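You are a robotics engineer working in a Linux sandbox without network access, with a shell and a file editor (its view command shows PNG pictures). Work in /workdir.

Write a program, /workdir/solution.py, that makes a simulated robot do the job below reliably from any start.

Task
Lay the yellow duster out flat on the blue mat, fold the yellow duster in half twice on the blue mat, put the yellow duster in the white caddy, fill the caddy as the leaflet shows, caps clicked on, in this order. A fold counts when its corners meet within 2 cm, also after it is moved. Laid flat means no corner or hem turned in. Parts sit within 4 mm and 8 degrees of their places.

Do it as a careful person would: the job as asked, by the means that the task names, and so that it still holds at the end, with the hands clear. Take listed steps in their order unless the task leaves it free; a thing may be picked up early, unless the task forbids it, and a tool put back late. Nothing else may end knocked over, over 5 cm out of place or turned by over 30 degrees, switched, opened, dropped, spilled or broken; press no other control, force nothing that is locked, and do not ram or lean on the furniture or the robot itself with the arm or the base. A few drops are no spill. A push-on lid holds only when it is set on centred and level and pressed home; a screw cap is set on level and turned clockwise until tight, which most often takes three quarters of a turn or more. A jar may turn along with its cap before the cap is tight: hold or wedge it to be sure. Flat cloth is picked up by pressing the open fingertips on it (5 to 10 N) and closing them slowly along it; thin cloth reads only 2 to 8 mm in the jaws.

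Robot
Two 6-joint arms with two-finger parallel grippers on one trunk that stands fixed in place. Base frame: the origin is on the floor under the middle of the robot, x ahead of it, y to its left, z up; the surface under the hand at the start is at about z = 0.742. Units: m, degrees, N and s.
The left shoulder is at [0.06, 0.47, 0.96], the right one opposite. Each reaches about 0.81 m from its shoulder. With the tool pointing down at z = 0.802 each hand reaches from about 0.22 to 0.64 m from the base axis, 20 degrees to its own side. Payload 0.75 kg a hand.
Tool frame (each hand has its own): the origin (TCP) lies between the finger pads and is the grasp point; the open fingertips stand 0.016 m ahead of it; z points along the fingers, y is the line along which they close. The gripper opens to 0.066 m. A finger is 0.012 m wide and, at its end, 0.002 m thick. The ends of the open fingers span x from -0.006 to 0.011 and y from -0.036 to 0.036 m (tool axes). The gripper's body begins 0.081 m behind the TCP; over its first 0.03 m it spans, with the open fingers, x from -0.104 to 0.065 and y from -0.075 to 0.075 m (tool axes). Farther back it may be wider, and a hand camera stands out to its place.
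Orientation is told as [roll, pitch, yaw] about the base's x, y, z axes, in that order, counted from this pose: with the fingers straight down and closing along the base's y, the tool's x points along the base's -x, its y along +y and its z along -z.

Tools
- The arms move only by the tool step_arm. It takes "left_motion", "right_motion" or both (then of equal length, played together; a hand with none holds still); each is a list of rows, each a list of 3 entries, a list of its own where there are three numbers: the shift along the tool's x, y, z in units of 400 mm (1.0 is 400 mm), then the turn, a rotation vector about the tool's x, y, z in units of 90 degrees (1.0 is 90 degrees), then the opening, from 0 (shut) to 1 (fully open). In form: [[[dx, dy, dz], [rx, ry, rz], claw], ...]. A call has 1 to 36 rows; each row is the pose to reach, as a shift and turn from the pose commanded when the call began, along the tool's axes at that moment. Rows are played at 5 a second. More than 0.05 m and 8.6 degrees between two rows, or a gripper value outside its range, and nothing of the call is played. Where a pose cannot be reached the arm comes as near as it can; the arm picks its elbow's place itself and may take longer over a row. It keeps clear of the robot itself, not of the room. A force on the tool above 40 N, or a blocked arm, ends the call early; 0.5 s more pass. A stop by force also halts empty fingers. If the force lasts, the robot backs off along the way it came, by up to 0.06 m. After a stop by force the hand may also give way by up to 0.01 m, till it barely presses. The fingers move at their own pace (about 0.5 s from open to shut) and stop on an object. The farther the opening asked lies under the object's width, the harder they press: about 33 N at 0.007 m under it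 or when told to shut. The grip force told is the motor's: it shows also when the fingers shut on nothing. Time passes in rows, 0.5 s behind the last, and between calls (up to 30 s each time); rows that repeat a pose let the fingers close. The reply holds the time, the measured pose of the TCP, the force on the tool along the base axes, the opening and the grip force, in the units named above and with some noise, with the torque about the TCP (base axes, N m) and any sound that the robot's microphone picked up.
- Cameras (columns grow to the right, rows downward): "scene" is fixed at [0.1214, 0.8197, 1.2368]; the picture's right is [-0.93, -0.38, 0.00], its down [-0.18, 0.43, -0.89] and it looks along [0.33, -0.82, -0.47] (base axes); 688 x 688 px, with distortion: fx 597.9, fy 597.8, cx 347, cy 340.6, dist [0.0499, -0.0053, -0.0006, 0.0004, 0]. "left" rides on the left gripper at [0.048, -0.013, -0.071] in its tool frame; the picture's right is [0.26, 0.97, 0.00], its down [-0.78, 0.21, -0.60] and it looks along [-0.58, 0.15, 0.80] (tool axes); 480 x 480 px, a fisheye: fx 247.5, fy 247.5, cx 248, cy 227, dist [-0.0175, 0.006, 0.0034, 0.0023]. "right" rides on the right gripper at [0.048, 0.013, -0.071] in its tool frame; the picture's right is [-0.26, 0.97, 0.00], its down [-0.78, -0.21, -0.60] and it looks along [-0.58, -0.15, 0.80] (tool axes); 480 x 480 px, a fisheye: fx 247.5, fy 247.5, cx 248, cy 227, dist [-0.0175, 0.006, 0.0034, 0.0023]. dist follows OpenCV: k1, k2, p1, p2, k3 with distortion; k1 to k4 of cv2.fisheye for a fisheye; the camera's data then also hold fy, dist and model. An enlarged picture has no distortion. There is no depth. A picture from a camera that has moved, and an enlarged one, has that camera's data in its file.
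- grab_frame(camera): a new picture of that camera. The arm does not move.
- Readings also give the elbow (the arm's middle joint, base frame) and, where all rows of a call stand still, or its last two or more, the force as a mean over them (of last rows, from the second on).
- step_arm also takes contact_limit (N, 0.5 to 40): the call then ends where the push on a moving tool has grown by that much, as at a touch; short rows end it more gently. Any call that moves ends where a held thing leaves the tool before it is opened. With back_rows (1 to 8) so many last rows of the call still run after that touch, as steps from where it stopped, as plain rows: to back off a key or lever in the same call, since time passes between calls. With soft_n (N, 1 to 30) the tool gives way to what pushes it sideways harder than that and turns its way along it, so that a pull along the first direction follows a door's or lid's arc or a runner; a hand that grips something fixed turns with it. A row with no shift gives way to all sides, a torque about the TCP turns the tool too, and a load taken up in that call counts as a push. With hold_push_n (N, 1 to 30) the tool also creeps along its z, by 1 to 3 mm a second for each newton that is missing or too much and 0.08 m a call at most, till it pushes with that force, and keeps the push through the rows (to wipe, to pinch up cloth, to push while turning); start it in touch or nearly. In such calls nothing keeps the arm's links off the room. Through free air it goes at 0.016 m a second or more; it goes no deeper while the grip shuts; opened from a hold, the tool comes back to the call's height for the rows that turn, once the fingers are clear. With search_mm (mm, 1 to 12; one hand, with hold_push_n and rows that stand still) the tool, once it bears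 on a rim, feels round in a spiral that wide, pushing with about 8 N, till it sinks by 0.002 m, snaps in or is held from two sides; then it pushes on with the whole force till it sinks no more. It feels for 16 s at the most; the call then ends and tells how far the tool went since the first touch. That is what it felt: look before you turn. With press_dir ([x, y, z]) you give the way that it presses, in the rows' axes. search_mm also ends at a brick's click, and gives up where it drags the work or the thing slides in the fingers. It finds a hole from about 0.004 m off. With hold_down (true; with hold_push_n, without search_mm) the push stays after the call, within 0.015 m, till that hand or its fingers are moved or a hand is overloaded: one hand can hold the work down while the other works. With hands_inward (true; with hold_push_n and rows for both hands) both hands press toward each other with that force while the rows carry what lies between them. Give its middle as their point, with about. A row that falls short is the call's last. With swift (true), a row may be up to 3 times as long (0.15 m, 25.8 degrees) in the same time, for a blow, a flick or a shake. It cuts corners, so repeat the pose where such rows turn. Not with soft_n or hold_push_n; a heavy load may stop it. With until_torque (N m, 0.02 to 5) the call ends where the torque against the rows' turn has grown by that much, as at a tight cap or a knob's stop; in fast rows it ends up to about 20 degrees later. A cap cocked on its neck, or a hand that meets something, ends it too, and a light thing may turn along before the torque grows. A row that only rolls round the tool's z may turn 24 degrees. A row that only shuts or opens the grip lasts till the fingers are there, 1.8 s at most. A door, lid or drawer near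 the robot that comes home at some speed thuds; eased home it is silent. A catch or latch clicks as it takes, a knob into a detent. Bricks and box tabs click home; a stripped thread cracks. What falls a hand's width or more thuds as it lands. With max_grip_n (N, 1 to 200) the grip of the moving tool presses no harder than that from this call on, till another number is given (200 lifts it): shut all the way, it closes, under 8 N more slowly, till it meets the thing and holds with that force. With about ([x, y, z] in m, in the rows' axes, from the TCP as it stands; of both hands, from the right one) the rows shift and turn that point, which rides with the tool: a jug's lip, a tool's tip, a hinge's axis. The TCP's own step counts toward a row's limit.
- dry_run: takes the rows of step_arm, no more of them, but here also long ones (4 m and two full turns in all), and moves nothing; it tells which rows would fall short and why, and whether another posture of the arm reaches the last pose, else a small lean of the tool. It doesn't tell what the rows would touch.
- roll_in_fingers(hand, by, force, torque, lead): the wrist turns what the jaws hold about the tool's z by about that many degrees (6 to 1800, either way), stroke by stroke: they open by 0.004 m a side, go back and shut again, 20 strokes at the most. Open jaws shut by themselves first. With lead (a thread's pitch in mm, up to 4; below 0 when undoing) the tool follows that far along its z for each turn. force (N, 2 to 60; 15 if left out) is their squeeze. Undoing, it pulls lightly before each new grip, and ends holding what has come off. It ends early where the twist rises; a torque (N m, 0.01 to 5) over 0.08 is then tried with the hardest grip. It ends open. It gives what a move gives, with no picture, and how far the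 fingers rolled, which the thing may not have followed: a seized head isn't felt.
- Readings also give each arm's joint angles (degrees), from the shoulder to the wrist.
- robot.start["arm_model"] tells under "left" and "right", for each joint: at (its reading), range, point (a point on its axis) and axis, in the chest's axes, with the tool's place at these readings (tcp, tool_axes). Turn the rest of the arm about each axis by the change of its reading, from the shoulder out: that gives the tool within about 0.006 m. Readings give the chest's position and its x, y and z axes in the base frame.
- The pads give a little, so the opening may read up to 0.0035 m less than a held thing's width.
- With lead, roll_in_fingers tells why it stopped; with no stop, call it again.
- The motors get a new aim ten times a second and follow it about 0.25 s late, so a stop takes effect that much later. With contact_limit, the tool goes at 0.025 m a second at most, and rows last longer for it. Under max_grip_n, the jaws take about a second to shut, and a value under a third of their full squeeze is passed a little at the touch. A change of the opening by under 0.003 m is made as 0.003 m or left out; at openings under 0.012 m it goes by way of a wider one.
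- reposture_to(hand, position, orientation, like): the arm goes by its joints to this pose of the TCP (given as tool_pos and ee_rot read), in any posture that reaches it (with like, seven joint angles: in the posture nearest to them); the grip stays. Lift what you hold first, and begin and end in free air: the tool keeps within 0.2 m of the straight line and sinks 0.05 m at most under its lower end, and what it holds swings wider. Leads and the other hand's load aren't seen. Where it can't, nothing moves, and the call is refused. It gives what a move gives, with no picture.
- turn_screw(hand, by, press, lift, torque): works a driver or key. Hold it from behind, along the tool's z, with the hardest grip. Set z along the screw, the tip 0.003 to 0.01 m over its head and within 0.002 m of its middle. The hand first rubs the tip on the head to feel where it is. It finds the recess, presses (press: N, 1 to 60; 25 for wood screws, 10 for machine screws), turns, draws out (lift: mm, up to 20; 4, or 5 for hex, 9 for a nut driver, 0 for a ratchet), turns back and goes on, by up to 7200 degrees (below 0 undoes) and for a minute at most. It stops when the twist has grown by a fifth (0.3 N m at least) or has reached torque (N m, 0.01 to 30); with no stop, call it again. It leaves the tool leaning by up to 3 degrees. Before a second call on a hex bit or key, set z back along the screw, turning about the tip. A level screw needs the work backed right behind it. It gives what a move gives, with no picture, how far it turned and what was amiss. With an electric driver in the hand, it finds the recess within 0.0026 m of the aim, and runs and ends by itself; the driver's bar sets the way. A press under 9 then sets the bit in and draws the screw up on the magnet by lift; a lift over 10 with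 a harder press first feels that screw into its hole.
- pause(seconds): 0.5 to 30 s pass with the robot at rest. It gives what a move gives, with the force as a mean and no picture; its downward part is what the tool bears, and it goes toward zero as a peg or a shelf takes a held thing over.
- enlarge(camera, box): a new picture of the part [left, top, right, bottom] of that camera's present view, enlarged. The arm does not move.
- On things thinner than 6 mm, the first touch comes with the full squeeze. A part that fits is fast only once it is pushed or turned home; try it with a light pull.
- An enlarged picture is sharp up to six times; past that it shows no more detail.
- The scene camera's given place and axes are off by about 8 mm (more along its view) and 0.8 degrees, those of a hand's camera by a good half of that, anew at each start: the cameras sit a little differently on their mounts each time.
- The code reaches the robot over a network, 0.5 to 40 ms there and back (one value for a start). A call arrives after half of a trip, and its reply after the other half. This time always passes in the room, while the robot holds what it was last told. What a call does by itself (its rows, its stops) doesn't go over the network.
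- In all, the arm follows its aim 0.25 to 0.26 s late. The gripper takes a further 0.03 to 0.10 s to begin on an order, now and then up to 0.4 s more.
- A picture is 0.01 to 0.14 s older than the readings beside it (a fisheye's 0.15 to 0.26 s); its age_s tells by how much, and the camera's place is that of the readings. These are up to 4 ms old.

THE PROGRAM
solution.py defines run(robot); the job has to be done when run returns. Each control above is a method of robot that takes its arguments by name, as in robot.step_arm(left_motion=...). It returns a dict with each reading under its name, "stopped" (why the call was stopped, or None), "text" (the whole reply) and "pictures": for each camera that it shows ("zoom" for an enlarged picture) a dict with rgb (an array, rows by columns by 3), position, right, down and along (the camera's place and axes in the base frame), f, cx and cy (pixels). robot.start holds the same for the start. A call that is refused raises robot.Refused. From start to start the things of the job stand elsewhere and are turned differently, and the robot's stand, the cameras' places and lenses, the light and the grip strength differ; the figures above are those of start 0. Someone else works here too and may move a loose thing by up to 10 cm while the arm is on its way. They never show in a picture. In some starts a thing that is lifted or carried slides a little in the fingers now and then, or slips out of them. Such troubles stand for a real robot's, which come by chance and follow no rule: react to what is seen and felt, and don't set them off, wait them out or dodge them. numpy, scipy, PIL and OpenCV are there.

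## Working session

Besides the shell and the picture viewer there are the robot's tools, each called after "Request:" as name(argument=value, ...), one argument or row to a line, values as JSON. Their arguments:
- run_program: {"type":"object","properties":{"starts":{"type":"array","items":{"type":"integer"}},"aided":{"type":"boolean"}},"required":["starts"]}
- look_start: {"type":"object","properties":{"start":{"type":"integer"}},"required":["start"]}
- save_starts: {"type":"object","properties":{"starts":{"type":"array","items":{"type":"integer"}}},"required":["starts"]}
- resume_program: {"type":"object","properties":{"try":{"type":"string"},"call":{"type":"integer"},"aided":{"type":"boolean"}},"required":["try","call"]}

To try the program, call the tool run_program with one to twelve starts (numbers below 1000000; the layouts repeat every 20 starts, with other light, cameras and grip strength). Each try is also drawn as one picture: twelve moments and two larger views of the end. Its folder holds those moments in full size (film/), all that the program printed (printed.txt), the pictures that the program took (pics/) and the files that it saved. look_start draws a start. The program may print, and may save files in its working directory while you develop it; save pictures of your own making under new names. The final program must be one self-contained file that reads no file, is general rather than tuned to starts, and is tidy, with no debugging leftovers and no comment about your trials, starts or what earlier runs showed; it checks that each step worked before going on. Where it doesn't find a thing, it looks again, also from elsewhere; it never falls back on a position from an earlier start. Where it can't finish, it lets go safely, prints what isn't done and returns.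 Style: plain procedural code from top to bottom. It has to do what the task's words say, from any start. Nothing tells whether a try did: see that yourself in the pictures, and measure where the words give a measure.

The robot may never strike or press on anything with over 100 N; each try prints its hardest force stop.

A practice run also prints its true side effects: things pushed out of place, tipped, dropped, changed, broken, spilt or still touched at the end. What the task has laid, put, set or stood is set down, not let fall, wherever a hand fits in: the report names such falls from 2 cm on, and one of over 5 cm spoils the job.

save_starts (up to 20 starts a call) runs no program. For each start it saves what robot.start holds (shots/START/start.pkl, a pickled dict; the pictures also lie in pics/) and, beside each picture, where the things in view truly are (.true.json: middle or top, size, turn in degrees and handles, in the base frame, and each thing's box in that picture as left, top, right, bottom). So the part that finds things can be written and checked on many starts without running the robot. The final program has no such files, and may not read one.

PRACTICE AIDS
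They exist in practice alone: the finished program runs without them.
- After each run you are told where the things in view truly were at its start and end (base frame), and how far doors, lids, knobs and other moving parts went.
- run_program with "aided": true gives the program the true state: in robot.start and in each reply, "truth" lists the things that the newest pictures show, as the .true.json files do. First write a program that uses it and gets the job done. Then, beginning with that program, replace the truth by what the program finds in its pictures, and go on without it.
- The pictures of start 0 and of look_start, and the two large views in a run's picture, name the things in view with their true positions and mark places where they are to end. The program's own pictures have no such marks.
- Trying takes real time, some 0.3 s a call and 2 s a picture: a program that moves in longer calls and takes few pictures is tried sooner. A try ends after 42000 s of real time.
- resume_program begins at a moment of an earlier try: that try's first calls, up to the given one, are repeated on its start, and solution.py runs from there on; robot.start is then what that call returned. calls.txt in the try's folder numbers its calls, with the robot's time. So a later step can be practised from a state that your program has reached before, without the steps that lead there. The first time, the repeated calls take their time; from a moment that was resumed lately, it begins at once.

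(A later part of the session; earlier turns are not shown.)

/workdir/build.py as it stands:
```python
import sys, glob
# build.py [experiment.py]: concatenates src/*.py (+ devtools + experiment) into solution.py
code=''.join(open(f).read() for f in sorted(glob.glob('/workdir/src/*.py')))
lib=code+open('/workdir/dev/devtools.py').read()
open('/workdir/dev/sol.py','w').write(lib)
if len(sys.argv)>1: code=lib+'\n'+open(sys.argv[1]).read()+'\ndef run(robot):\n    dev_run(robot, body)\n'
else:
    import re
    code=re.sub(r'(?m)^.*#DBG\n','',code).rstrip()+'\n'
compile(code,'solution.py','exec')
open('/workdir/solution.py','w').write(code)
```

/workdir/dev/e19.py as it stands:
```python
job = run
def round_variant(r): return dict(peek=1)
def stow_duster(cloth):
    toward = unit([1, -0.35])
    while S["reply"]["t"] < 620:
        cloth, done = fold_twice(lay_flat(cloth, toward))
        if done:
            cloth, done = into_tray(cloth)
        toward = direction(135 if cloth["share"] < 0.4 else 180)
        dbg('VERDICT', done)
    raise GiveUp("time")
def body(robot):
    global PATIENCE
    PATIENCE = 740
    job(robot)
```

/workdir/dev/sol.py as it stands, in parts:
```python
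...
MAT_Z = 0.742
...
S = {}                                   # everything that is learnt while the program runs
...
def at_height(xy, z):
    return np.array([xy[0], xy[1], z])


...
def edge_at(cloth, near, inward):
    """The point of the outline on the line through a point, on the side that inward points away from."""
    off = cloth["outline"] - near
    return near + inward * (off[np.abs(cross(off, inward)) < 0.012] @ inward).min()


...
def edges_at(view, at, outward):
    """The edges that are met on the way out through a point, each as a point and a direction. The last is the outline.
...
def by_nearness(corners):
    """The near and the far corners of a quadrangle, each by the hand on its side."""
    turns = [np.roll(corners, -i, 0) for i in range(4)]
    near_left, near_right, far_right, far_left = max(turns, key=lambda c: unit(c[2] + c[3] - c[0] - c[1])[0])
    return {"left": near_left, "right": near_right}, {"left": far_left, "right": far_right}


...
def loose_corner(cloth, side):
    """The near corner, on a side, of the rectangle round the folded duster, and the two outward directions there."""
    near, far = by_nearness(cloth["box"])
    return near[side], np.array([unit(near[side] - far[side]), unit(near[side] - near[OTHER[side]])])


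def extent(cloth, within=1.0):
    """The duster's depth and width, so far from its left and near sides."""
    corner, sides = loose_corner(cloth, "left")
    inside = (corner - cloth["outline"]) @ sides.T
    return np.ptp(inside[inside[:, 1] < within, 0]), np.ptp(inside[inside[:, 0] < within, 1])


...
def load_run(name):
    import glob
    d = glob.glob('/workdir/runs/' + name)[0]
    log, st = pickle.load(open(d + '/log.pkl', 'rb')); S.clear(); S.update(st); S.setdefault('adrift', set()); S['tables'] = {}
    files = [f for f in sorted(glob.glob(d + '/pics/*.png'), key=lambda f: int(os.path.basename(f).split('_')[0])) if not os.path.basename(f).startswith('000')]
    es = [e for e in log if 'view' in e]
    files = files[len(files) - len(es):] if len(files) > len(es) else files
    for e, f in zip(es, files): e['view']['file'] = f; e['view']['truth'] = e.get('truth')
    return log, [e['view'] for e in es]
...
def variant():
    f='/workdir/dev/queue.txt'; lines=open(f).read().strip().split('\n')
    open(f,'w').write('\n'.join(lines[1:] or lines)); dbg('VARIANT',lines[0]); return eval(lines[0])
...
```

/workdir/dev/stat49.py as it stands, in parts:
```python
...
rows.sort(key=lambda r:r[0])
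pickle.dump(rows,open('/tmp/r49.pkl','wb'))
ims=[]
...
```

```bash
cd /workdir; cat dev/stat19.py; python3 dev/stat19.py '061_*' '062_*' '063_*' 2>&1 | cut -c1-260 | head -80
```

```text
import sys,glob,re,numpy as np
for d in sorted(glob.glob('/workdir/runs/'+sys.argv[1])):
    order=None; line=d.split('start')[-1]
    for l in open(d+'/dbg.txt'):
        t=re.match(r'\[(\d+) (\d+)s\] (.*)',l)
        if not t: continue
        n,s,r=t.groups()
        if r.startswith('ROUND'):
            v=eval(r[r.index('{'):]); line+='\n   r%s %s '%(r.split()[1],','.join('%g'%(x*1000 if abs(x)<.2 else x) if not isinstance(x,str) else x for x in v.values()))
        if r.startswith('ORDER'): order=eval(r[6:])
        if r.startswith("SIZE"): line+=re.search(r"(\[.*?\])",r)[1].replace(' ','')+' '
        if r.startswith('hem'): line+='b'+r.split()[-1]+' '
        if r.startswith('nip') and re.search(r'b\d+ (w\S+ )*$',line): line+='w'+'/'.join('%g'%round(float(x)*1000,1) for x in re.findall(r"\('\w', \d+, -?\d+, ([\d.]+)",r))+' '
        if r.startswith('VERDICT'): line+='-> '+r[8:]+'@'+s
        if r.startswith('wall'): line+='  '+r
        m=re.match(r'T (\w+) ([\d.]+) (\[[^\]]*\]) (\[\[.*\]\])',r)
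        if m and m[1] in('FLAT','FOLD1','ALIGNED','FOLD2','EVEN2','TRAY','NOPUT','END') and order:
            C=np.array(eval(m[4]))
            if m[1]=='FLAT': line+='F@%s %s '%(s,m[2]); continue
            C=C[order]; f=lambda v:'%d,%d'%(v[0],v[1])
            if m[1] in('FOLD1','ALIGNED'): line+='| %s %s %s '%(m[1][0],f(C[0]-C[1]),f(C[3]-C[2]))
            elif m[1]=='END': line+=' END=%d'%max(np.linalg.norm(a-b) for a in C for b in C)
            else: line+='| %s %s %s %s z%d =%d '%(m[1][0]+m[1][-1],f(C[0]-C[1]),f(C[2]-C[1]),f(C[3]-C[1]),np.ptp(C[:,2]),max(np.linalg.norm(a-b) for a in C for b in C))
    print(line)
5560
   r0 27,6,2,5,20,1 F@241 0.98 | F 27,0 27,1 [180,323] | A 1,-5 -5,-5 [162,327] b2 b8 w3.9 w3.9/9.4 | F2 2,-3 -6,8 -1,7 z9 =13 [168,164] | E2 2,-3 -6,7 -2,7 z7 =12 [169,164] | TY 1,-4 -5,8 -8,-2 z8 =13 [170,168] -> True@378
   r1 42,12,2,9,20,1 F@682 0.98 | F 41,5 45,2 [180,327] | A 3,-6 -2,-7 [160,325] b4 b11 b6 w2.7 w3.1/8.2 | F2 6,3 -12,8 -1,9 z6 =18 [174,163] | E2 6,3 -13,8 -1,9 z6 =19 [176,165] -> False@797 END=19  wall 5084
5561
   r0 42,12,2,5,20,1 F@441 0.97 | F 52,13 33,-4 [183,321] | A 15,-5 -25,-27 [172,340] -> False@513
   r1 42,12,7,9,20,1 F@701 0.99 | F 44,2 35,-5 [180,324] | A 2,-8 -7,-12 [164,327] b0 b8 w3.2 w8.8/3.2 | F2 38,-7 -15,6 -25,-14 z10 =64 [194,160] -> False@800 END=64  wall 5224
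5562
   r0 42,12,7,5,20,1 F@257 0.99 | F 47,-7 28,-7 [182,329] | A 4,-6 -3,-8 [163,327] b2 b6 w2.5 w9.8/3.1 | F2 8,1 -7,13 0,12 z6 =19 [170,166] | E2 8,1 -6,15 1,13 z5 =19 [173,166] | TY 6,-2 -4,17 1,2 z7 =21 [169,171] -> False@413 END=444  wall 5025
5563
   r0 27,6,7,5,20,1 F@306 0.99 | F 29,1 31,0 [182,320] | A 0,-4 4,-6 [163,323] b6 w0 w0/8.9 w2.3 | F2 21,0 18,5 32,7 z15 =35 [183,159] -> False@398
   r1 27,6,2,9,20,1 F@637 0.98 | F 27,-3 31,1 [181,324] | A 4,-7 -18,-10 [160,323] b1 b9 w4 w4/9.3 | F2 19,11 22,27 14,27 z8 =34 [172,160] | E2 19,11 22,26 2,25 z2 =34 [170,164] | NT 19,11 22,26 2,23 z1 =34 [170,161] | TY 21,1 25,14 3,6 z10 =30 [172,169] -> Fa
5564
   r0 27,6,2,9,20,1 F@293 0.97 | F 42,13 63,8 [190,329] | A 42,13 63,8 -> False@323
   r1 42,12,2,5,20,1 F@476 0.98 | F 63,-10 29,-12 [191,330] | A 5,-5 -2,-6 [161,327] b4 b13 b5 b9 w3.1 w3.4/8.6 | F2 2,-6 1,2 11,5 z7 =15 [165,165] | E2 2,-6 1,2 11,5 z6 =15 [168,166] | TY 2,-7 1,3 10,1 z8 =13 [163,162] -> True@627 END=13  wall 4305
5566
   r0 42,12,2,9,20,1 F@248 0.99 | F 34,5 29,-2 [178,323] | A 0,-2 -5,-6 [163,326] b0 b5 b8 w0 w0/8.9 w1.8 | F2 7,0 -1,3 10,5 z14 =17 [165,164] | E2 7,0 -3,3 4,5 z11 =12 [168,165] | NT 7,0 -3,3 2,0 z12 =13 [168,164] | NT 7,0 -3,3 2,0 z11 =12 [168,162] | NT 7,0 
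   r1 42,12,7,5,20,1 F@624 0.98 | F 29,-3 30,-2 [179,321] | A 2,-6 0,-7 [164,327] b8 w3.7 w3.7/8.7 | F2 0,-11 -1,4 1,4 z9 =17 [161,166] | E2 0,-11 -1,4 1,5 z8 =17 [163,165] | TY -2,-8 -1,2 1,2 z10 =14 [160,163] -> True@746 END=14  wall 4748
5568
   r0 42,12,7,9,20,1 F@272 0.98 | F 52,-3 28,-5 [178,322] | A 2,-4 0,-5 [162,324] b2 b11 b6 w3.9 w3.9/8.7 | F2 3,-9 1,4 0,2 z7 =14 [161,163] | E2 3,-9 1,4 0,2 z7 =14 [162,164] | TY 1,-9 1,2 0,0 z8 =13 [161,165] -> True@419 END=445  wall 4789
5569  wall 4519
5572
   r0 27,6,2,5,20,1 F@261 0.96 | F 29,0 28,0 [181,321] | A 2,-4 5,-6 [164,321] b7 w2.3 w9.2/2.3 | F2 8,2 -18,3 -10,2 z14 =27 [179,161] | E2 8,2 -18,3 -11,1 z10 =26 [181,162] -> False@343
   r1 42,12,2,9,20,1 F@552 1.0 | F 28,-12 14,-5 [177,324] | A 2,-6 0,-5 [162,323] b7 w2.1 w0/1.8 w11.5 | F2 -55,-3 -1,41 -63,28 z9 =69 [178,173] | E2 -56,-2 -1,41 -62,28 z6 =69 [178,171] -> False@654 END=69  wall 4626
5574
   r0 42,12,2,5,20,1 F@194 0.97 | F 29,-1 29,-4 [180,322] | A 2,-5 0,-8 [163,322] b2 b11 b5 b7 w4 w4/9.4 | F2 25,-33 56,10 102,-3 z5 =102 [167,164] -> False@306
   r1 42,12,7,9,20,1 F@459 1.0 | F 25,-5 29,-2 [177,321] | A 6,-2 1,-8 [164,322] b12 b8 w4.3 w4.3/9.7 | F2 4,-6 -5,3 5,4 z11 =15 [166,160] | E2 4,-6 -5,4 5,5 z8 =14 [166,162] | TY 3,-7 -5,3 -3,-5 z10 =15 [163,170] -> True@582 END=283  wall 5019
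5577
   r0 42,12,7,5,20,1 F@280 0.98 | F 32,1 28,1 [180,319] | A 4,-3 0,-4 [162,323] b4 b8 w3.4 w3.4/8.6 | F2 5,-3 -10,8 -5,7 z7 =18 [171,165] | E2 5,-3 -10,9 -5,7 z6 =19 [171,167] | TY 4,-2 -11,-2 -10,-6 z7 =16 [174,162] -> True@400
   r1 27,6,7,9,20,1 F@721 0.97 | F 64,7 62,-1 [193,322] | A 64,7 62,-1 -> False@750 END=322  wall 5238
5578
   r0 27,6,7,5,20,1 F@707 0.99 | F 29,1 28,-2 [180,322] | A 5,-4 1,-7 [164,325] b11 b8 w2.3 w9.7/2.3 | F2 21,-1 -3,-2 14,5 z6 =24 [166,163] | E2 23,1 -9,-2 4,7 z5 =32 [172,163] | TY 22,-4 -8,1 2,-8 z5 =30 [172,168] -> True@847 END=30  wall 5471
```

```bash
cd /workdir; cat > dev/stat50.py <<'E'
import sys,glob,os,re
sys.path.insert(0,'/workdir/dev')
from sol import *
rows=pickle.load(open('/tmp/r49.pkl','rb'))
for sx,name,C,c in rows:
    d=glob.glob('/workdir/runs/%s_*%s'%(name[:3],name[-4:]))[0]
    S.clear(); S.update(pickle.load(open(d+'/log.pkl','rb'))[1])
    corner,sides=loose_corner(c,'left'); near,far=by_nearness(c['box'])
    out=[]
    for sgn,k in ((1,near['left']),(-1,far['left'])):
        o=[]
        for back in (0.03,0.05):
          for v in c['views']:
            p=edge_at(c,k-back*sides[1]-sgn*0.02*sides[0],-sgn*sides[0])
            e=edges_at(v,at_height(p-sgn*0.005*sides[0],MAT_Z+0.004),sgn*sides[0])
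            o.append('/'.join('%d'%round((p-q)@sides[0]*sgn*1000) for q,_ in e) or '-')
        out.append(' '.join('%-9s'%x for x in o))
    print('%4d'%sx,name,'T1 %3d T2 %3d'%(C[0][0]-C[1][0],C[3][0]-C[1][0]),'e %3d'%(extent(c,0.06)[0]*1000-162),'N',out[0],'F',out[1])
E
python3 build.py dev/e19.py; python3 dev/stat50.py
```

```text
 -18 061t5572 T1   8 T2 -10 e  17 N 8/1       0         1         0         F 19/1      0         19/3      2        
 -15 061t5561 T1  38 T2 -25 e  32 N 6         6         8         6         F 29/3/1    19/-2     26/2      18/2     
 -14 062t5593 T1  -1 T2  -8 e  10 N 0         0         1         0         F 0         0         0         1        
 -13 062t5581 T1   4 T2   1 e  15 N 1         1         1         1         F 2         13/0      13/1      12/2     
 -13 063t5609 T1   7 T2   3 e  11 N 0         0         0         0         F 11        11/0      11/2      3        
 -12 061t5560 T1   6 T2  -1 e  12 N 0         -1        10/0      9/0       F 11/0      2         12/1      3        
 -12 062t5590 T1   7 T2  12 e   8 N 0         1         0         1         F 0         0         2         1        
 -12 062t5591 T1   0 T2  -2 e   5 N -1        0         -1        0         F 1         -1        2         -1       
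 -11 062t5597 T1   7 T2  -7 e  11 N 0         0         0         0         F 13/1      15/0      1         15/3     
 -10 061t5577 T1   5 T2  -5 e   9 N 0         0         0         -1        F 2         1         2         3        
  -7 061t5562 T1   8 T2   0 e   7 N 0         1         0         0         F 2         -1        2         -1       
  -7 062t5590 T1   1 T2  -3 e   2 N 0         2         -1        1         F 0         -1        1         0        
  -6 061t5560 T1   2 T2  -1 e   6 N 0         -1        0         0         F 0         1         1         3        
  -5 061t5574 T1   4 T2   5 e   3 N 0         2         0         1         F 1         -         1         1        
  -4 063t5603 T1  38 T2  -9 e   9 N 1         2         3         4         F 0         -2        2         0        
  -3 061t5578 T1  21 T2  14 e   3 N 0         0         1         0         F 0         1         1         1        
  -3 062t5596 T1   4 T2   1 e   0 N -3        0         -3        0         F 3         0         4         1        
  -1 061t5566 T1   7 T2  10 e   2 N 2         0         1         0         F -2        1         0         2        
  -1 061t5566 T1   0 T2   1 e   0 N 0         0         0         0         F 1         0         0         0        
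  -1 061t5572 T1 -55 T2 -63 e  16 N -1        -         1         -         F -3        -         0         4        
  -1 062t5595 T1   3 T2   7 e  -3 N -2        0         -2        0         F 1         -2        1         -2       
   0 062t5585 T1  25 T2  -3 e   9 N 1         0         1         2         F 1         0         2         2        
   1 061t5564 T1   2 T2  11 e   3 N 1         0         1         0         F 0         0         0         0        
   1 061t5568 T1   3 T2   0 e  -1 N 1         2         0         2         F 0         -1        0         0        
   1 063t5602 T1   5 T2   0 e   2 N 1         1         1         0         F 2         1         2         0        
   1 063t5605 T1   3 T2   3 e   0 N 0         1         0         1         F 2         0         2         0        
   2 062t5597 T1   3 T2  11 e   2 N 0         1         0         1         F 1         0         1         0        
   2 062t5599 T1   1 T2   4 e  -1 N 0         0         0         0         F 1         0         0         0        
   3 062t5583 T1  10 T2  10 e   1 N 0         0         1         0         F 0         0         -1        -        
   4 062t5598 T1   5 T2  28 e   0 N 1         -         0         -         F 32/0      1         28/1      1        
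   6 063t5632 T1  14 T2  10 e  10 N 1         1         0         12/0      F 0         0         0         0        
   9 063t5601 T1   7 T2  12 e  15 N 15/1      -         14/2      -         F 1         1         1         1        
  11 062t5583 T1   2 T2  10 e   1 N 0         0         0         0         F 37/1      0         2         0        
  13 063t5612 T1   6 T2  16 e   5 N 0         0         0         0         F 0         -1        1         0        
  18 061t5563 T1  21 T2  32 e  21 N 0         0         1         1         F 1         2         2         4        
  19 063t5618 T1   2 T2  25 e  15 N 2         0         1         0         F 0         2         0         2        
  19 063t5622 T1   3 T2  24 e  13 N 0         0         2         1         F 0         1         1         1        
  20 063t5638 T1  10 T2  34 e  21 N 1         0         1         0         F 1         1         0         1        
  21 063t5625 T1  -3 T2  30 e  19 N 26/0      28/1      23/1      25/3      F 2         0         2         0        
  21 063t5638 T1   0 T2  28 e  16 N 0         0         1         1         F 0         1         1         2        
  22 061t5563 T1  19 T2  14 e   9 N 0         1         0         0         F 1         1         1         1        
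  56 061t5574 T1  25 T2 102 e   1 N 2         0         -         2         F 2         -4        1         -3       
```

```bash
cd /workdir; python3 dev/stat48.py '061_*' '062_*' '063_*' | cut -c1-200; cat dev/stat44.py | head -50
```

```text
-18 061t5572 T1 8 T2 -10 depth 179 right 170 [('[-10.0, 5.0]', '[[-8.0, 1.0]]'), ('[-9.0, 3.0]', '[[-7.0, -0.0]]')]
-15 061t5561 T1 38 T2 -25 depth 194 right 173 []
-14 062t5593 T1 -1 T2 -8 depth 172 right 166 [('[-8.0, 1.0]', '[[-7.0, -1.0]]'), ('[-7.0, 0.0]', '[]')]
-13 062t5581 T1 4 T2 1 depth 177 right 169 [('[-16.0, -0.0]', '[[-15.0, -2.0]]'), ('[-14.0, -0.0]', '[[-13.0, -2.0]]')]
-13 063t5609 T1 7 T2 3 depth 173 right 165 [('[-18.0, 2.0]', '[[-18.0, -1.0]]'), ('[-16.0, 1.0]', '[[-17.0, -4.0]]')]
-12 061t5560 T1 6 T2 -1 depth 174 right 167 [('[-12.0, 0.0]', '[[-12.0, -1.0]]'), ('[-13.0, 0.0]', '[[-13.0, -1.0]]')]
-12 062t5590 T1 7 T2 12 depth 170 right 166 [('[-25.0, -1.0]', '[[-24.0, -3.0]]'), ('[-24.0, -1.0]', '[[-23.0, -2.0]]')]
-12 062t5591 T1 0 T2 -2 depth 167 right 162 [('[-13.0, 1.0]', '[[-12.0, -1.0]]'), ('[-9.0, 1.0]', '[[-9.0, -1.0]]')]
-11 062t5597 T1 7 T2 -7 depth 173 right 164 [('[-7.0, 2.0]', '[]'), ('[-6.0, 1.0]', '[]')]
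-10 061t5577 T1 5 T2 -5 depth 171 right 161 [('[-6.0, 0.0]', '[]'), ('[-5.0, -0.0]', '[]')]
-7 061t5562 T1 8 T2 0 depth 169 right 163 [('[-7.0, 0.0]', '[]'), ('[-6.0, -0.0]', '[]')]
-7 062t5590 T1 1 T2 -3 depth 164 right 159 [('[1.0, 1.0]', '[]'), ('[1.0, 1.0]', '[]')]
-6 061t5560 T1 2 T2 -1 depth 168 right 168 [('[-6.0, 3.0]', '[]'), ('[-6.0, 2.0]', '[]')]
-5 061t5574 T1 4 T2 5 depth 165 right 164 [('[-11.0, -0.0]', '[[-10.0, -3.0]]'), ('[-10.0, -0.0]', '[[-9.0, -2.0]]')]
-4 063t5603 T1 38 T2 -9 depth 171 right 163 [('[3.0, 14.0]', '[[6.0, 13.0]]'), ('[2.0, 16.0]', '[[9.0, 15.0]]')]
-3 061t5578 T1 21 T2 14 depth 165 right 165 [('[-17.0, -1.0]', '[[-17.0, -7.0]]'), ('[-18.0, -0.0]', '[[-18.0, -7.0]]')]
-3 062t5596 T1 4 T2 1 depth 162 right 161 [('[-6.0, -1.0]', '[]'), ('[-4.0, -1.0]', '[]')]
-1 061t5566 T1 0 T2 1 depth 161 right 162 [('[-1.0, -0.0]', '[]'), ('[-1.0, -0.0]', '[]')]
-1 061t5566 T1 7 T2 10 depth 164 right 163 [('[-15.0, 1.0]', '[[-14.0, -0.0]]'), ('[-13.0, 1.0]', '[[-13.0, -0.0]]')]
-1 061t5572 T1 -55 T2 -63 depth 178 right 171 [('[1.0, -0.0]', '[]'), ('[1.0, -1.0]', '[]')]
-1 062t5595 T1 3 T2 7 depth 158 right 163 [('[-9.0, -0.0]', '[[-8.0, -4.0]]'), ('[-8.0, -1.0]', '[[-6.0, -3.0]]')]
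0 062t5585 T1 25 T2 -3 depth 171 right 168 [('[0.0, 19.0]', '[[4.0, 14.0], [26.0, 19.0]]'), ('[-0.0, 18.0]', '[[4.0, 14.0], [26.0, 19.0]]')]
1 061t5564 T1 2 T2 11 depth 165 right 166 [('[-12.0, -1.0]', '[[-9.0, -4.0]]'), ('[-12.0, -1.0]', '[[-9.0, -5.0]]')]
1 061t5568 T1 3 T2 0 depth 160 right 162 [('[2.0, -1.0]', '[]'), ('[1.0, -1.0]', '[]')]
1 063t5602 T1 5 T2 0 depth 164 right 164 [('[-1.0, 12.0]', '[[2.0, 11.0]]'), ('[-0.0, 12.0]', '[[1.0, 11.0]]')]
1 063t5605 T1 3 T2 3 depth 162 right 164 [('[-6.0, 5.0]', '[]'), ('[-6.0, 3.0]', '[]')]
2 062t5597 T1 3 T2 11 depth 164 right 161 [('[-9.0, 9.0]', '[[-8.0, 7.0]]'), ('[-13.0, -0.0]', '[[-10.0, -0.0]]')]
2 062t5599 T1 1 T2 4 depth 160 right 162 [('[1.0, 1.0]', '[]'), ('[1.0, 1.0]', '[]')]
3 062t5583 T1 10 T2 10 depth 163 right 163 [('[-8.0, -0.0]', '[[-8.0, -11.0]]'), ('[-9.0, -1.0]', '[[-9.0, -11.0], [-4.0, -6.0]]')]
4 062t5598 T1 5 T2 28 depth 162 right 161 [('[-32.0, 2.0]', '[[-31.0, -2.0]]')]
6 063t5632 T1 14 T2 10 depth 172 right 171 [('[-21.0, -1.0]', '[[-13.0, -11.0]]'), ('[-18.0, -1.0]', '[[-10.0, -10.0]]')]
9 063t5601 T1 7 T2 12 depth 177 right 176 [('[-15.0, 0.0]', '[[-14.0, -2.0]]'), ('[-16.0, 1.0]', '[[-15.0, -1.0]]')]
11 062t5583 T1 2 T2 10 depth 163 right 164 [('[-15.0, 0.0]', '[[-14.0, -17.0]]'), ('[-9.0, 1.0]', '[[-8.0, -16.0]]')]
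13 063t5612 T1 6 T2 16 depth 167 right 161 [('[-19.0, 0.0]', '[[-18.0, -6.0]]'), ('[-16.0, -1.0]', '[[-15.0, -8.0]]')]
18 061t5563 T1 21 T2 32 depth 183 right 174 []
19 063t5618 T1 2 T2 25 depth 177 right 170 [('[-28.0, 0.0]', '[[-26.0, -11.0]]')]
19 063t5622 T1 3 T2 24 depth 175 right 165 [('[-25.0, 6.0]', '[[-25.0, -10.0], [-6.0, 5.0]]')]
20 063t5638 T1 10 T2 34 depth 183 right 172 []
21 063t5625 T1 -3 T2 30 depth 181 right 173 []
21 063t5638 T1 0 T2 28 depth 178 right 166 []
22 061t5563 T1 19 T2 14 depth 171 right 166 [('[-17.0, -1.0]', '[[-16.0, -27.0]]'), ('[-15.0, -1.0]', '[[-14.0, -28.0]]')]
56 061t5574 T1 25 T2 102 depth 163 right 167 []
import sys,glob,os,re
sys.path.insert(0,'/workdir/dev')
from sol import *
rows=[]
for d in sorted(sum([glob.glob('/workdir/runs/'+p) for p in sys.argv[1:]],[])):
    try: log,st=pickle.load(open(d+'/log.pkl','rb'))
    except Exception: continue
    S.clear(); S.update(st); S['tables']={}; S.setdefault('adrift',set()); byn={l['n']:l for l in log}; on=False
    outer=far_hand(); inner=OTHER[outer]; reads=None
    def tip(n,h):
        take_readings(byn[n]); p,R=pose(h); return (p+R@TIP)[:2]*1000, R
    for l in open(d+'/dbg.txt'):
        t=re.match(r'\[(\d+) (\d+)s\] (.*)',l)
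        if not t: continue
        n,_,r=t.groups(); n=int(n)
        if r.startswith('ORDER'): o=eval(r[6:])
        m=re.match(r'T (\w+) ([\d.]+) (\[[^\]]*\]) (\[\[.*\]\])',r)
        if m and m[1]=='FOLD1': reads={}; tops={}
        q=re.match(r'read (\w) (\[[^\]]*\]) rim (\[[^\]]*\]) (\[.*\])',r)
        if q and reads is not None:
            lo=eval(q[4]); tops[q[1]]=np.array(eval(q[2]))
            if q[1] not in reads and lo: reads[q[1]]=np.array(eval(q[2]))+lo[0]
        if m and m[1]=='ALIGNED':
            on=True; A=np.array(eval(m[4]),float)[o]; hang=False; nips=[]; rd=reads; tp=dict(tops); reads=None; hems=[]
            try: c=pickle.load(open(d+'/cloth_%04d.pkl'%n,'rb'))
            except Exception: on=False
        if on and r.startswith('nip'): nips.append(n)
        if on and m and m[1]=='lifted': wl={h:byn[n][h+'_grip_width']*1000 for h in HANDS}
        if on and m and m[1]=='hang': hang=True
        if on and m and m[1]=='FOLD2':
            on=False
            if not hang or len(nips)<2 or len(rd)<2: continue
            F=np.array(eval(m[4]),float)[o]
            near,far=by_nearness(c['corners']); along=unit(A[2,:2]-A[1,:2]); mid=(A[1,:2]+A[2,:2])/2
            N0,RN=tip(nips[0]-1,inner); C0,RC=tip(nips[0]-1,outer); N1,_=tip(nips[0],inner); C1,_=tip(nips[-1],outer)
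            bn,bf=by_nearness(c['box'])
            dirs=dict(true=along,below=unit(rd['l']-rd['r']),top=unit(tp['l']-tp['r']),box=unit(bn['left']-bn['right']),near=unit(near['left']-near['right']),far=unit(far['left']-far['right']))
            row=dict(run=d[-13:-10]+d[-5:],far=outer[0],sx=(F[2]-F[1])[0],sy=(F[2]-F[1])[1])
            for k,u in dirs.items(): row['d_'+k]=(C0-N0)@u
            row['d1']=(C1-N1)@along
            row['dsf']=(C0-500*(far['left']+far['right']))@along
            row['ndr']=(N1-N0)@along
            row['N0']=(N0-mid)@along
            row['bm']=((rd['l']+rd['r'])/2-mid)@along
            row['sn']=(500*(near['left']+near['right'])-mid)@along
            row['bx']=(c['box'].mean(0)*1000-mid)@along
            row['head']=angle_of(along)-90
            row['wC']=byn[nips[-1]][outer+'_grip_width']*1000
            row['x']=mid[0]/10; row['y']=mid[1]/10
            rows.append(row)
```

```bash
cd /workdir; python3 dev/stat19.py '063_*' 2>&1 | cut -c1-250; python3 dev/stat46.py '061_*' '062_*' '063_*' | tail -60 | cut -c1-160
```

```text
5601
   r0 1 F@235 0.99 | F 27,0 25,1 [182,324] | A 4,-5 -1,-6 [165,326] b6 w4.2 w7.3 w7.3/4.2 | F2 7,-9 9,1 12,2 z10 =15 [178,164] | E2 7,-9 9,2 12,3 z8 =15 -> False@344
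   r1 1 F@604 0.97 | F 29,-3 26,-1 [182,323] | A 4,-3 3,-8 [165,324] b11 b8 w2.2 | F2 6,-12 5,281 5,275 z11 =293 -> False@686 END=293  wall 4618
5602
   r0 1 F@214 1.0 | F 28,13 43,10 [181,330] | A 2,-5 14,3 [162,322] b5 b9 w2.3 | F2 2,-8 -10,281 3,285 z9 =293 -> False@295
   r1 1 F@492 0.98 | F 27,2 29,-3 [180,323] | A 2,-4 2,-8 [162,324] b5 b9 w2.6 w9.5 w9.5/2.6 | F2 7,0 -5,275 11,281 z11 =281 -> False@565
   r2 1 F@672 0.97 | F 29,2 31,0 [181,321] | A 2,-6 0,-11 [161,327] b3 b10 b5 b9 w2.9 w1.7 w10/2.8 | F2 5,-8 1,0 0,-11 z7 =11 [164,165] | E2 5,-8 1,1 0,-10 z6 =11 [167,168] | NT 5,-8 1,0 0,-10 z6 =10 [166,167] | NT 5,-8 1,0 0,-11 z7 =11 [166,166] | T
5603
   r0 1 F@399 0.99 | F 58,-11 31,-13 [188,328] | A 6,-6 2,-7 [163,325] b9 w0.7 | F2 6,-6 4,305 8,302 z7 =311 -> False@474
   r1 1 F@562 0.99 | F 36,-1 32,-6 [177,325] | A 1,-5 -1,-8 [162,330] b2 b8 w3.6 w7.9 w3.6/7.9 | F2 38,-10 -4,6 -9,-8 z8 =47 [171,161] | E2 38,-10 -4,6 -12,-10 z4 =50 -> False@662 END=50  wall 4465
5605
   r0 1 F@182 1.0 | F 37,7 29,-1 [182,325] | A 3,-7 -3,-8 [161,326] b1 b9 w2.5 w8.3 w8.3/2.5 | F2 15,-11 3,270 4,255 z11 =281 -> False@267
   r1 1 F@390 1.0 | F 29,5 47,4 [178,321] | A 3,-5 1,-7 [162,323] b9 w3.6 w10.1 w10.1/3.6 | F2 3,-5 1,6 3,2 z11 =15 [163,162] | E2 3,-5 1,6 3,3 z9 =13 [165,165] | TY 0,-5 1,3 8,4 z11 =16 [159,161] -> True@513 END=422  wall 5049
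5609
   r0 1 F@712 0.99 | F 47,-4 45,-4 [179,324] | A 10,-9 -2,-7 [161,327] b10 w3.1 w0 w3.1/6.6 | F2 7,-7 -13,0 3,3 z13 =21 [173,163] | E2 7,-7 -13,0 2,5 z10 =21 -> False@818 END=21  wall 5310
5612
   r0 1 F@334 0.99 | F 30,8 44,7 [179,329] | A 3,-5 0,-8 [161,322] b4 b13 b9 w3.2 w8 w8/3.2 | F2 6,-5 13,5 16,6 z13 =20 [168,161] | E2 6,-5 13,5 15,7 z9 =17 -> False@443 END=408  wall 4856
5618
   r0 1 F@210 0.99 | F 38,19 56,10 [190,326] | A 3,-10 -8,-12 [161,327] b44 b33 b1 b26 w0 | F2 -39,-9 -12,314 -61,299 z40 =324 -> False@324
   r1 1 F@496 0.98 | F 58,-14 28,-10 [187,327] | A 5,-5 -2,-5 [163,323] b8 w3.3 w6.3 w2/3.3 | F2 2,-1 19,7 25,12 z13 =29 [178,162] | E2 2,-1 19,7 25,12 z13 =29 -> False@583 END=289  wall 5281
5621
   r0 1 F@467 0.96 | F 29,-7 29,-6 [182,324] | A -1,-6 -1,-9 [165,324] b5 b10 b5 b8 w2.5 w9.3 w9.3/2.5 | F2 20,-18 5,256 17,264 z6 =282 -> False@552
   r1 1 F@726 0.95 | F 25,-2 28,-2 [182,321] | A 2,-7 -2,-7 [164,325] b2 b9 w2.9 w1.7 w13.9/2.9 | F2 19,-14 14,264 21,260 z6 =278 -> False@812 END=278  wall 5205
5622
   r0 1 F@334 1.0 | F 33,6 31,-1 [178,324] | A 0,-1 -5,-7 [162,326] b0 b5 b7 w3.8 w1.8 w9.8/3.8 | F2 3,-5 19,15 24,11 z15 =30 [175,164] | E2 3,-5 19,15 24,11 z15 =30 -> False@440 END=437  wall 5151
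5625
   r0 1 F@614 0.97 | F 31,-6 26,3 [182,321] | A 3,-2 2,-7 [163,320] b10 b7 w3.7 w0 w8.5/3.7 | F2 -3,-2 21,2 30,13 z15 =37 [181,162] -> False@718 END=37  wall 4661
5632
   r0 1 F@258 1.0 | F 62,-19 26,-17 [192,333] | A -1,-6 -1,-7 [162,324] b4 b7 w3.7 w8.5 w8.5/3.7 | F2 14,-4 6,9 10,11 z7 =17 [172,162] | E2 14,-4 6,9 10,10 z6 =16 -> False@369
   r1 1 F@634 1.0 | F 30,1 30,1 [179,322] | A 1,-6 0,-9 [161,325] b2 b9 w2.2 | F2 4,-11 11,285 5,270 z6 =296 -> False@707 END=296  wall 4942
5638
   r0 1 F@207 0.98 | F 44,-8 28,-8 [180,325] | A 4,-7 -3,-8 [165,325] b5 b7 w2.3 | F2 3,-4 11,285 15,287 z8 =291 -> False@285
   r1 1 F@435 0.98 | F 28,0 30,1 [179,323] | A 3,-2 3,-5 [162,324] b7 w3 w7.4 w7.4/3 | F2 10,-1 20,3 34,8 z11 =36 [183,163] -> False@508
   r2 1 F@711 0.99 | F 32,-6 30,-4 [180,323] | A -2,-7 -2,-6 [162,324] b4 b7 w4.1 w9.2 w9.2/3.9 | F2 0,-4 21,10 28,10 z10 =32 [179,164] -> False@798 END=32  wall 5640
hand w run tilt bare nb heel nh h-b hz | bias move | nip move | F | T-B
l  0.0 061t5563 42 b 6 (1) h  4.0 (3)  -2.0 z  2.4 |  2.6 -3.2  0.0 |  3.6 -2.6  0.1 | -9.0 14.0 14.5 |  2.0
l  0.0 061t5566 42 b 8 (3) h  1.7 (3)  -6.3 z  1.9 |  0.5 -0.7 -0.1 |  3.5 -0.5  0.1 | -4.4  8.0 10.4 | -2.5
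l  0.7 063t5603 42 b 9 (1) h  7.5 (2)  -1.5 z  2.2 |  1.9 -2.4 -0.1 |  3.0 -3.2 -0.1 | -7.0 12.7 14.3 |  4.0
l  2.4 062t5587 42 b 6 (1) h  8.2 (2)   2.2 z  1.1 |  1.6 -1.7  0.1 |  2.1 -3.1  0.1 | -5.3  7.8 12.9 |  0.5
l  2.4 062t5590 42 b 9 (2) h  5.6 (3)  -3.4 z -0.4 |  0.5 -0.6  0.0 |  3.7 -3.8 -0.1 | -6.0  8.3 12.2 | -1.5
l  2.6 062t5587 42 b28 (4) h  9.2 (3) -18.8 z  0.2 |  1.2 -2.6  0.4 |  7.0 -1.0  0.1 | -6.1  7.6 10.8 | -0.5
l  2.7 061t5560 42 b 6 (3) h -6.2 (3) -12.2 z  2.0 |  0.1 -0.2  0.0 |  2.2 -5.0  0.4 | -4.6  9.4 14.0 |  0.5
l  2.9 062t5599 42 b 6 (1) h  7.9 (1)   1.9 z  1.4 |  2.3 -1.2 -0.1 |  3.4  0.3 -0.2 | -4.2  6.2  9.0 |  3.0
l  3.1 061t5564 42 b 9 (4) h  4.2 (3)  -4.8 z  2.4 |  0.5 -0.9 -0.2 |  1.5 -5.0  0.4 | -6.8 10.9 14.3 |  1.5
l  3.1 063t5609 42 b10 (1) h  7.1 (1)  -2.9 z  1.5 |  0.9 -1.3  0.1 |  3.3 -3.9  0.2 | -6.3 10.3 14.0 |  4.0
l  3.4 061t5577 42 b 8 (2) h  5.0 (1)  -3.0 z  1.4 |  0.9 -1.2 -0.3 |  4.5 -1.4  0.0 | -6.8 12.1 12.1 |  2.0
l  3.5 062t5596 42 b 9 (4) h  8.1 (2)  -0.9 z  0.0 |  1.6 -1.8  0.1 |  1.9 -4.7 -0.1 | -6.2 11.2 12.6 | -1.0
l  3.6 062t5597 42 b 6 (2) h  7.4 (1)   1.4 z  1.4 |  0.1 -0.6 -0.3 |  4.1 -0.9  0.0 | -5.8  7.6 10.8 |  1.5
l  3.6 062t5597 42 b 8 (2) h  6.5 (3)  -1.5 z  1.3 |  0.8 -1.0 -0.3 |  2.8 -4.2  0.1 | -6.2 13.0 12.2 |  0.0
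l  3.6 063t5603 45 b 8 (2) h  7.2 (1)  -0.8 z  2.4 |  0.7 -0.6  0.2 |  4.3 -0.3  0.1 | -7.3 11.5 13.1 |  0.0
l  3.7 061t5566 42 b 8 (1) h  6.2 (3)  -1.8 z  1.9 |  2.2 -3.1  0.2 |  2.9 -2.4 -0.2 | -6.4 11.7 11.6 |  1.0
l  3.7 062t5590 42 b 6 (2) h  4.5 (3)  -1.5 z -0.5 |  0.6 -0.7  0.1 |  3.0 -3.4  0.2 | -6.1  8.7 12.5 | -1.5
l  3.8 062t5591 42 b 7 (2) h  8.9 (2)   1.9 z  1.0 |  0.9 -0.6 -0.2 |  3.8 -2.8  0.2 | -6.4 10.2 11.2 | -2.0
l  3.9 061t5560 36 b 8 (2) h  5.0 (1)  -3.0 z  1.8 |  0.7 -1.3 -0.1 |  1.7 -3.7  0.2 | -7.5 12.2 14.1 | -2.0
l  3.9 061t5568 42 b 6 (3) h  5.7 (2)  -0.3 z  1.6 |  1.3 -1.5 -0.3 |  3.5 -3.3  0.4 | -6.8  9.4 12.9 |  1.0
l  4.0 061t5563 45 b 9 (2) h  4.5 (1)  -4.5 z  3.1 |  0.1 -0.1 -0.1 |  4.0 -2.6  0.2 | -7.1 13.8 11.8 | -7.0
l  4.0 061t5574 42 b 7 (4) h  3.7 (2)  -3.3 z  0.1 |  0.1 -0.4  0.0 |  1.8 -3.9  0.3 | -5.4 12.7 12.2 |  1.0
l  4.0 062t5595 42 b 8 (1) h  6.7 (1)  -1.3 z  0.7 |  1.2 -1.5 -0.2 |  2.5 -2.5  0.1 | -4.9 10.8 11.8 |  3.0
l  4.1 062t5583 45 b 6 (1) h  9.2 (1)   3.2 z  2.2 |  1.9 -2.7  0.1 |  3.0 -0.5 -0.1 | -4.4  4.0 10.1 |  1.5
l  4.1 062t5590 42 b 9 (1) h  9.1 (2)   0.1 z -0.4 |  1.4 -2.6 -0.0 |  2.1 -3.4  0.3 | -5.3  9.9 11.8 |  2.5
l  4.3 061t5574 42 b 8 (2) h  4.7 (2)  -3.3 z  0.5 |  1.4 -2.3 -0.1 |  3.6 -3.0  0.1 | -6.3 12.0 11.7 |  3.5
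l  4.5 062t5593 42 b 7 (1) h  8.7 (1)   1.7 z  2.8 |  1.3 -2.0 -0.1 |  2.7 -5.5  0.2 | -7.4 12.5 15.6 |  1.0
l  5.8 062t5583 45 b 8 (1) h 10.0 (1)   2.0 z  2.2 |  1.3 -2.9  0.2 |  2.8  0.7  0.1 | -5.4  4.5  9.9 |  5.0
r  0.0 062t5598 42 b 6 (1) h -0.6 (3)  -6.6 z -3.1 |  1.9  3.1 -0.1 |  0.3  1.4 -0.3 | -4.8-12.0  9.4 |  1.5
r  0.0 063t5618 42 b26 (4) h 20.0 (4)  -6.0 z-10.1 |  4.2 -1.0 -0.3 |  0.8  0.8  0.2 | -3.9 -4.6  3.0 | -2.5
r  2.1 061t5572 42 b 7 (1) h  5.2 (2)  -1.8 z  0.9 | -0.0  0.2  0.0 |  6.3  0.5  0.1 | -4.6 -6.8 10.5 |  1.0
r  2.2 062t5598 42 b 7 (1) h  9.0 (2)   2.0 z -1.9 |  0.2  0.0 -0.2 |  3.1 -0.2 -0.2 | -5.0-10.4  8.2 |  1.0
r  2.2 063t5601 42 b 8 (2) h  7.5 (3)  -0.5 z -1.0 |  1.0  1.5 -0.3 |  3.6  2.1  0.2 | -7.2-12.4 11.2 |  3.5
r  2.2 063t5632 42 b 9 (2) h  9.0 (1)   0.0 z  1.0 |  0.5  0.8 -0.0 |  2.8  2.0 -0.1 | -4.2-11.9 10.8 |  0.5
r  2.3 061t5572 33 b 7 (1) h  3.7 (1)  -3.3 z  0.2 |  0.2  0.3 -0.0 |  1.4  1.8 -0.0 | -4.8-11.5 10.8 |  3.5
r  2.3 061t5578 30 b 8 (2) h  2.7 (3)  -5.3 z -1.7 |  2.1  3.2  0.1 |  3.2  1.2  0.0 | -4.9 -8.2  8.6 |  3.0
r  2.3 063t5602 42 b 9 (2) h  8.1 (1)  -0.9 z  2.1 |  0.4  0.3 -0.1 |  3.4  3.3  0.1 | -6.1 -9.4 12.3 |  8.0
r  2.3 063t5638 42 b 7 (2) h  8.4 (2)   1.4 z -0.7 |  1.8  2.9 -0.1 |  3.4  3.7 -0.1 | -6.5-13.1 10.1 |  0.5
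r  2.5 061t5562 42 b 6 (2) h  5.2 (2)  -0.8 z  2.0 |  0.9  1.0 -0.1 |  5.3  0.8  0.2 | -4.6 -7.1 10.9 |  0.5
r  2.5 062t5581 42 b 6 (3) h  5.9 (3)  -0.1 z -0.2 |  1.2  1.7 -0.2 |  3.6  1.4  0.3 | -5.4-10.3 10.5 |  0.0
r  2.5 063t5605 42 b 9 (2) h  9.2 (1)   0.2 z  3.3 |  0.8  1.1 -0.1 |  3.0  2.3 -0.1 | -6.5-12.7 12.3 |  0.0
r  2.5 063t5621 42 b 8 (4) h  7.2 (2)  -0.8 z -0.6 |  1.1  1.8  0.0 |  2.4  2.4  0.3 | -6.9-13.0 10.9 | -1.0
r  2.6 063t5602 42 b 9 (2) h  6.2 (1)  -2.8 z  2.2 |  1.2  1.0 -0.1 |  3.9  1.7 -0.1 | -4.7-12.7 11.5 |  2.0
r  2.9 063t5602 42 b 9 (4) h  8.5 (1)  -0.5 z  2.2 |  0.3  0.3 -0.1 |  3.6  2.9  0.2 | -6.3-12.8 13.0 |  1.0
r  2.9 063t5621 42 b 9 (2) h  6.7 (2)  -2.3 z -0.5 |  1.5  1.9  0.0 |  2.8  2.5  1.8 | -6.3-11.8 10.9 |  0.0
r  3.0 062t5581 42 b 8 (2) h  7.1 (3)  -0.9 z -0.3 |  1.0  1.3  0.0 |  3.1  1.6  0.1 | -6.1-12.2 11.0 |  3.5
r  3.0 063t5638 42 b 7 (1) h  6.7 (2)  -0.3 z -0.9 |  0.5  0.4 -0.2 |  5.2  0.9  0.3 | -5.7-10.4  9.2 |  3.0
r  3.2 061t5561 42 b 8 (2) h  3.5 (3)  -4.5 z -0.2 |  1.0  1.6  0.0 |  3.5  2.2  0.3 | -7.1-11.0 11.9 | -2.5
r  3.2 063t5612 42 b 9 (3) h  6.2 (1)  -2.8 z  0.7 |  2.0  3.0  0.0 |  3.2  2.8  0.3 | -6.7-13.2 12.3 |  1.5
r  3.3 063t5618 42 b 8 (1) h  7.7 (2)  -0.3 z -2.2 |  1.2  1.7  0.2 |  2.7  2.3  0.1 | -3.9 -7.5  8.9 |  1.5
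r  3.6 063t5605 42 b 9 (1) h 10.0 (1)   1.0 z  3.2 |  1.3  2.3  0.1 |  3.8  3.4 -0.1 | -5.9-14.4 14.0 |  2.0
r  3.7 062t5585 42 b 6 (1) h  6.2 (2)   0.2 z  3.5 |  1.5  1.7 -0.2 |  2.9  3.1  0.3 | -5.3-12.7 11.9 |  3.0
r  3.7 063t5625 42 b 7 (2) h  7.4 (1)   0.4 z  2.9 |  2.8  4.2  0.0 |  2.7  2.7  0.1 | -5.1-12.7 13.0 |  2.5
r  3.7 063t5632 42 b 7 (2) h  7.0 (1)   0.0 z  0.8 |  0.8  0.9  0.3 |  2.5  2.0 -0.1 | -5.0-13.2 10.5 | -1.0
r  3.8 063t5622 42 b 7 (3) h  9.0 (1)   2.0 z  2.0 |  1.2  1.7  0.0 |  2.4  4.3 -0.0 | -5.2-12.8 11.7 | -2.5
r  4.1 063t5638 42 b 7 (2) h  6.4 (2)  -0.6 z -1.0 |  1.4  2.5  0.0 |  2.8  2.2  0.3 | -6.2-12.2 11.3 | -2.0
r  4.2 063t5601 42 b 6 (1) h  6.6 (2)   0.6 z -1.0 |  0.8  1.3 -0.1 |  5.3 -1.3  0.1 | -6.1-11.8 10.6 |  1.5
r  4.4 062t5598 42 b 7 (1) h  8.4 (2)   1.4 z -1.7 |  1.8  2.6  0.2 |  2.2  2.0 -0.4 | -5.4 -8.7 10.7 |  9.0
```

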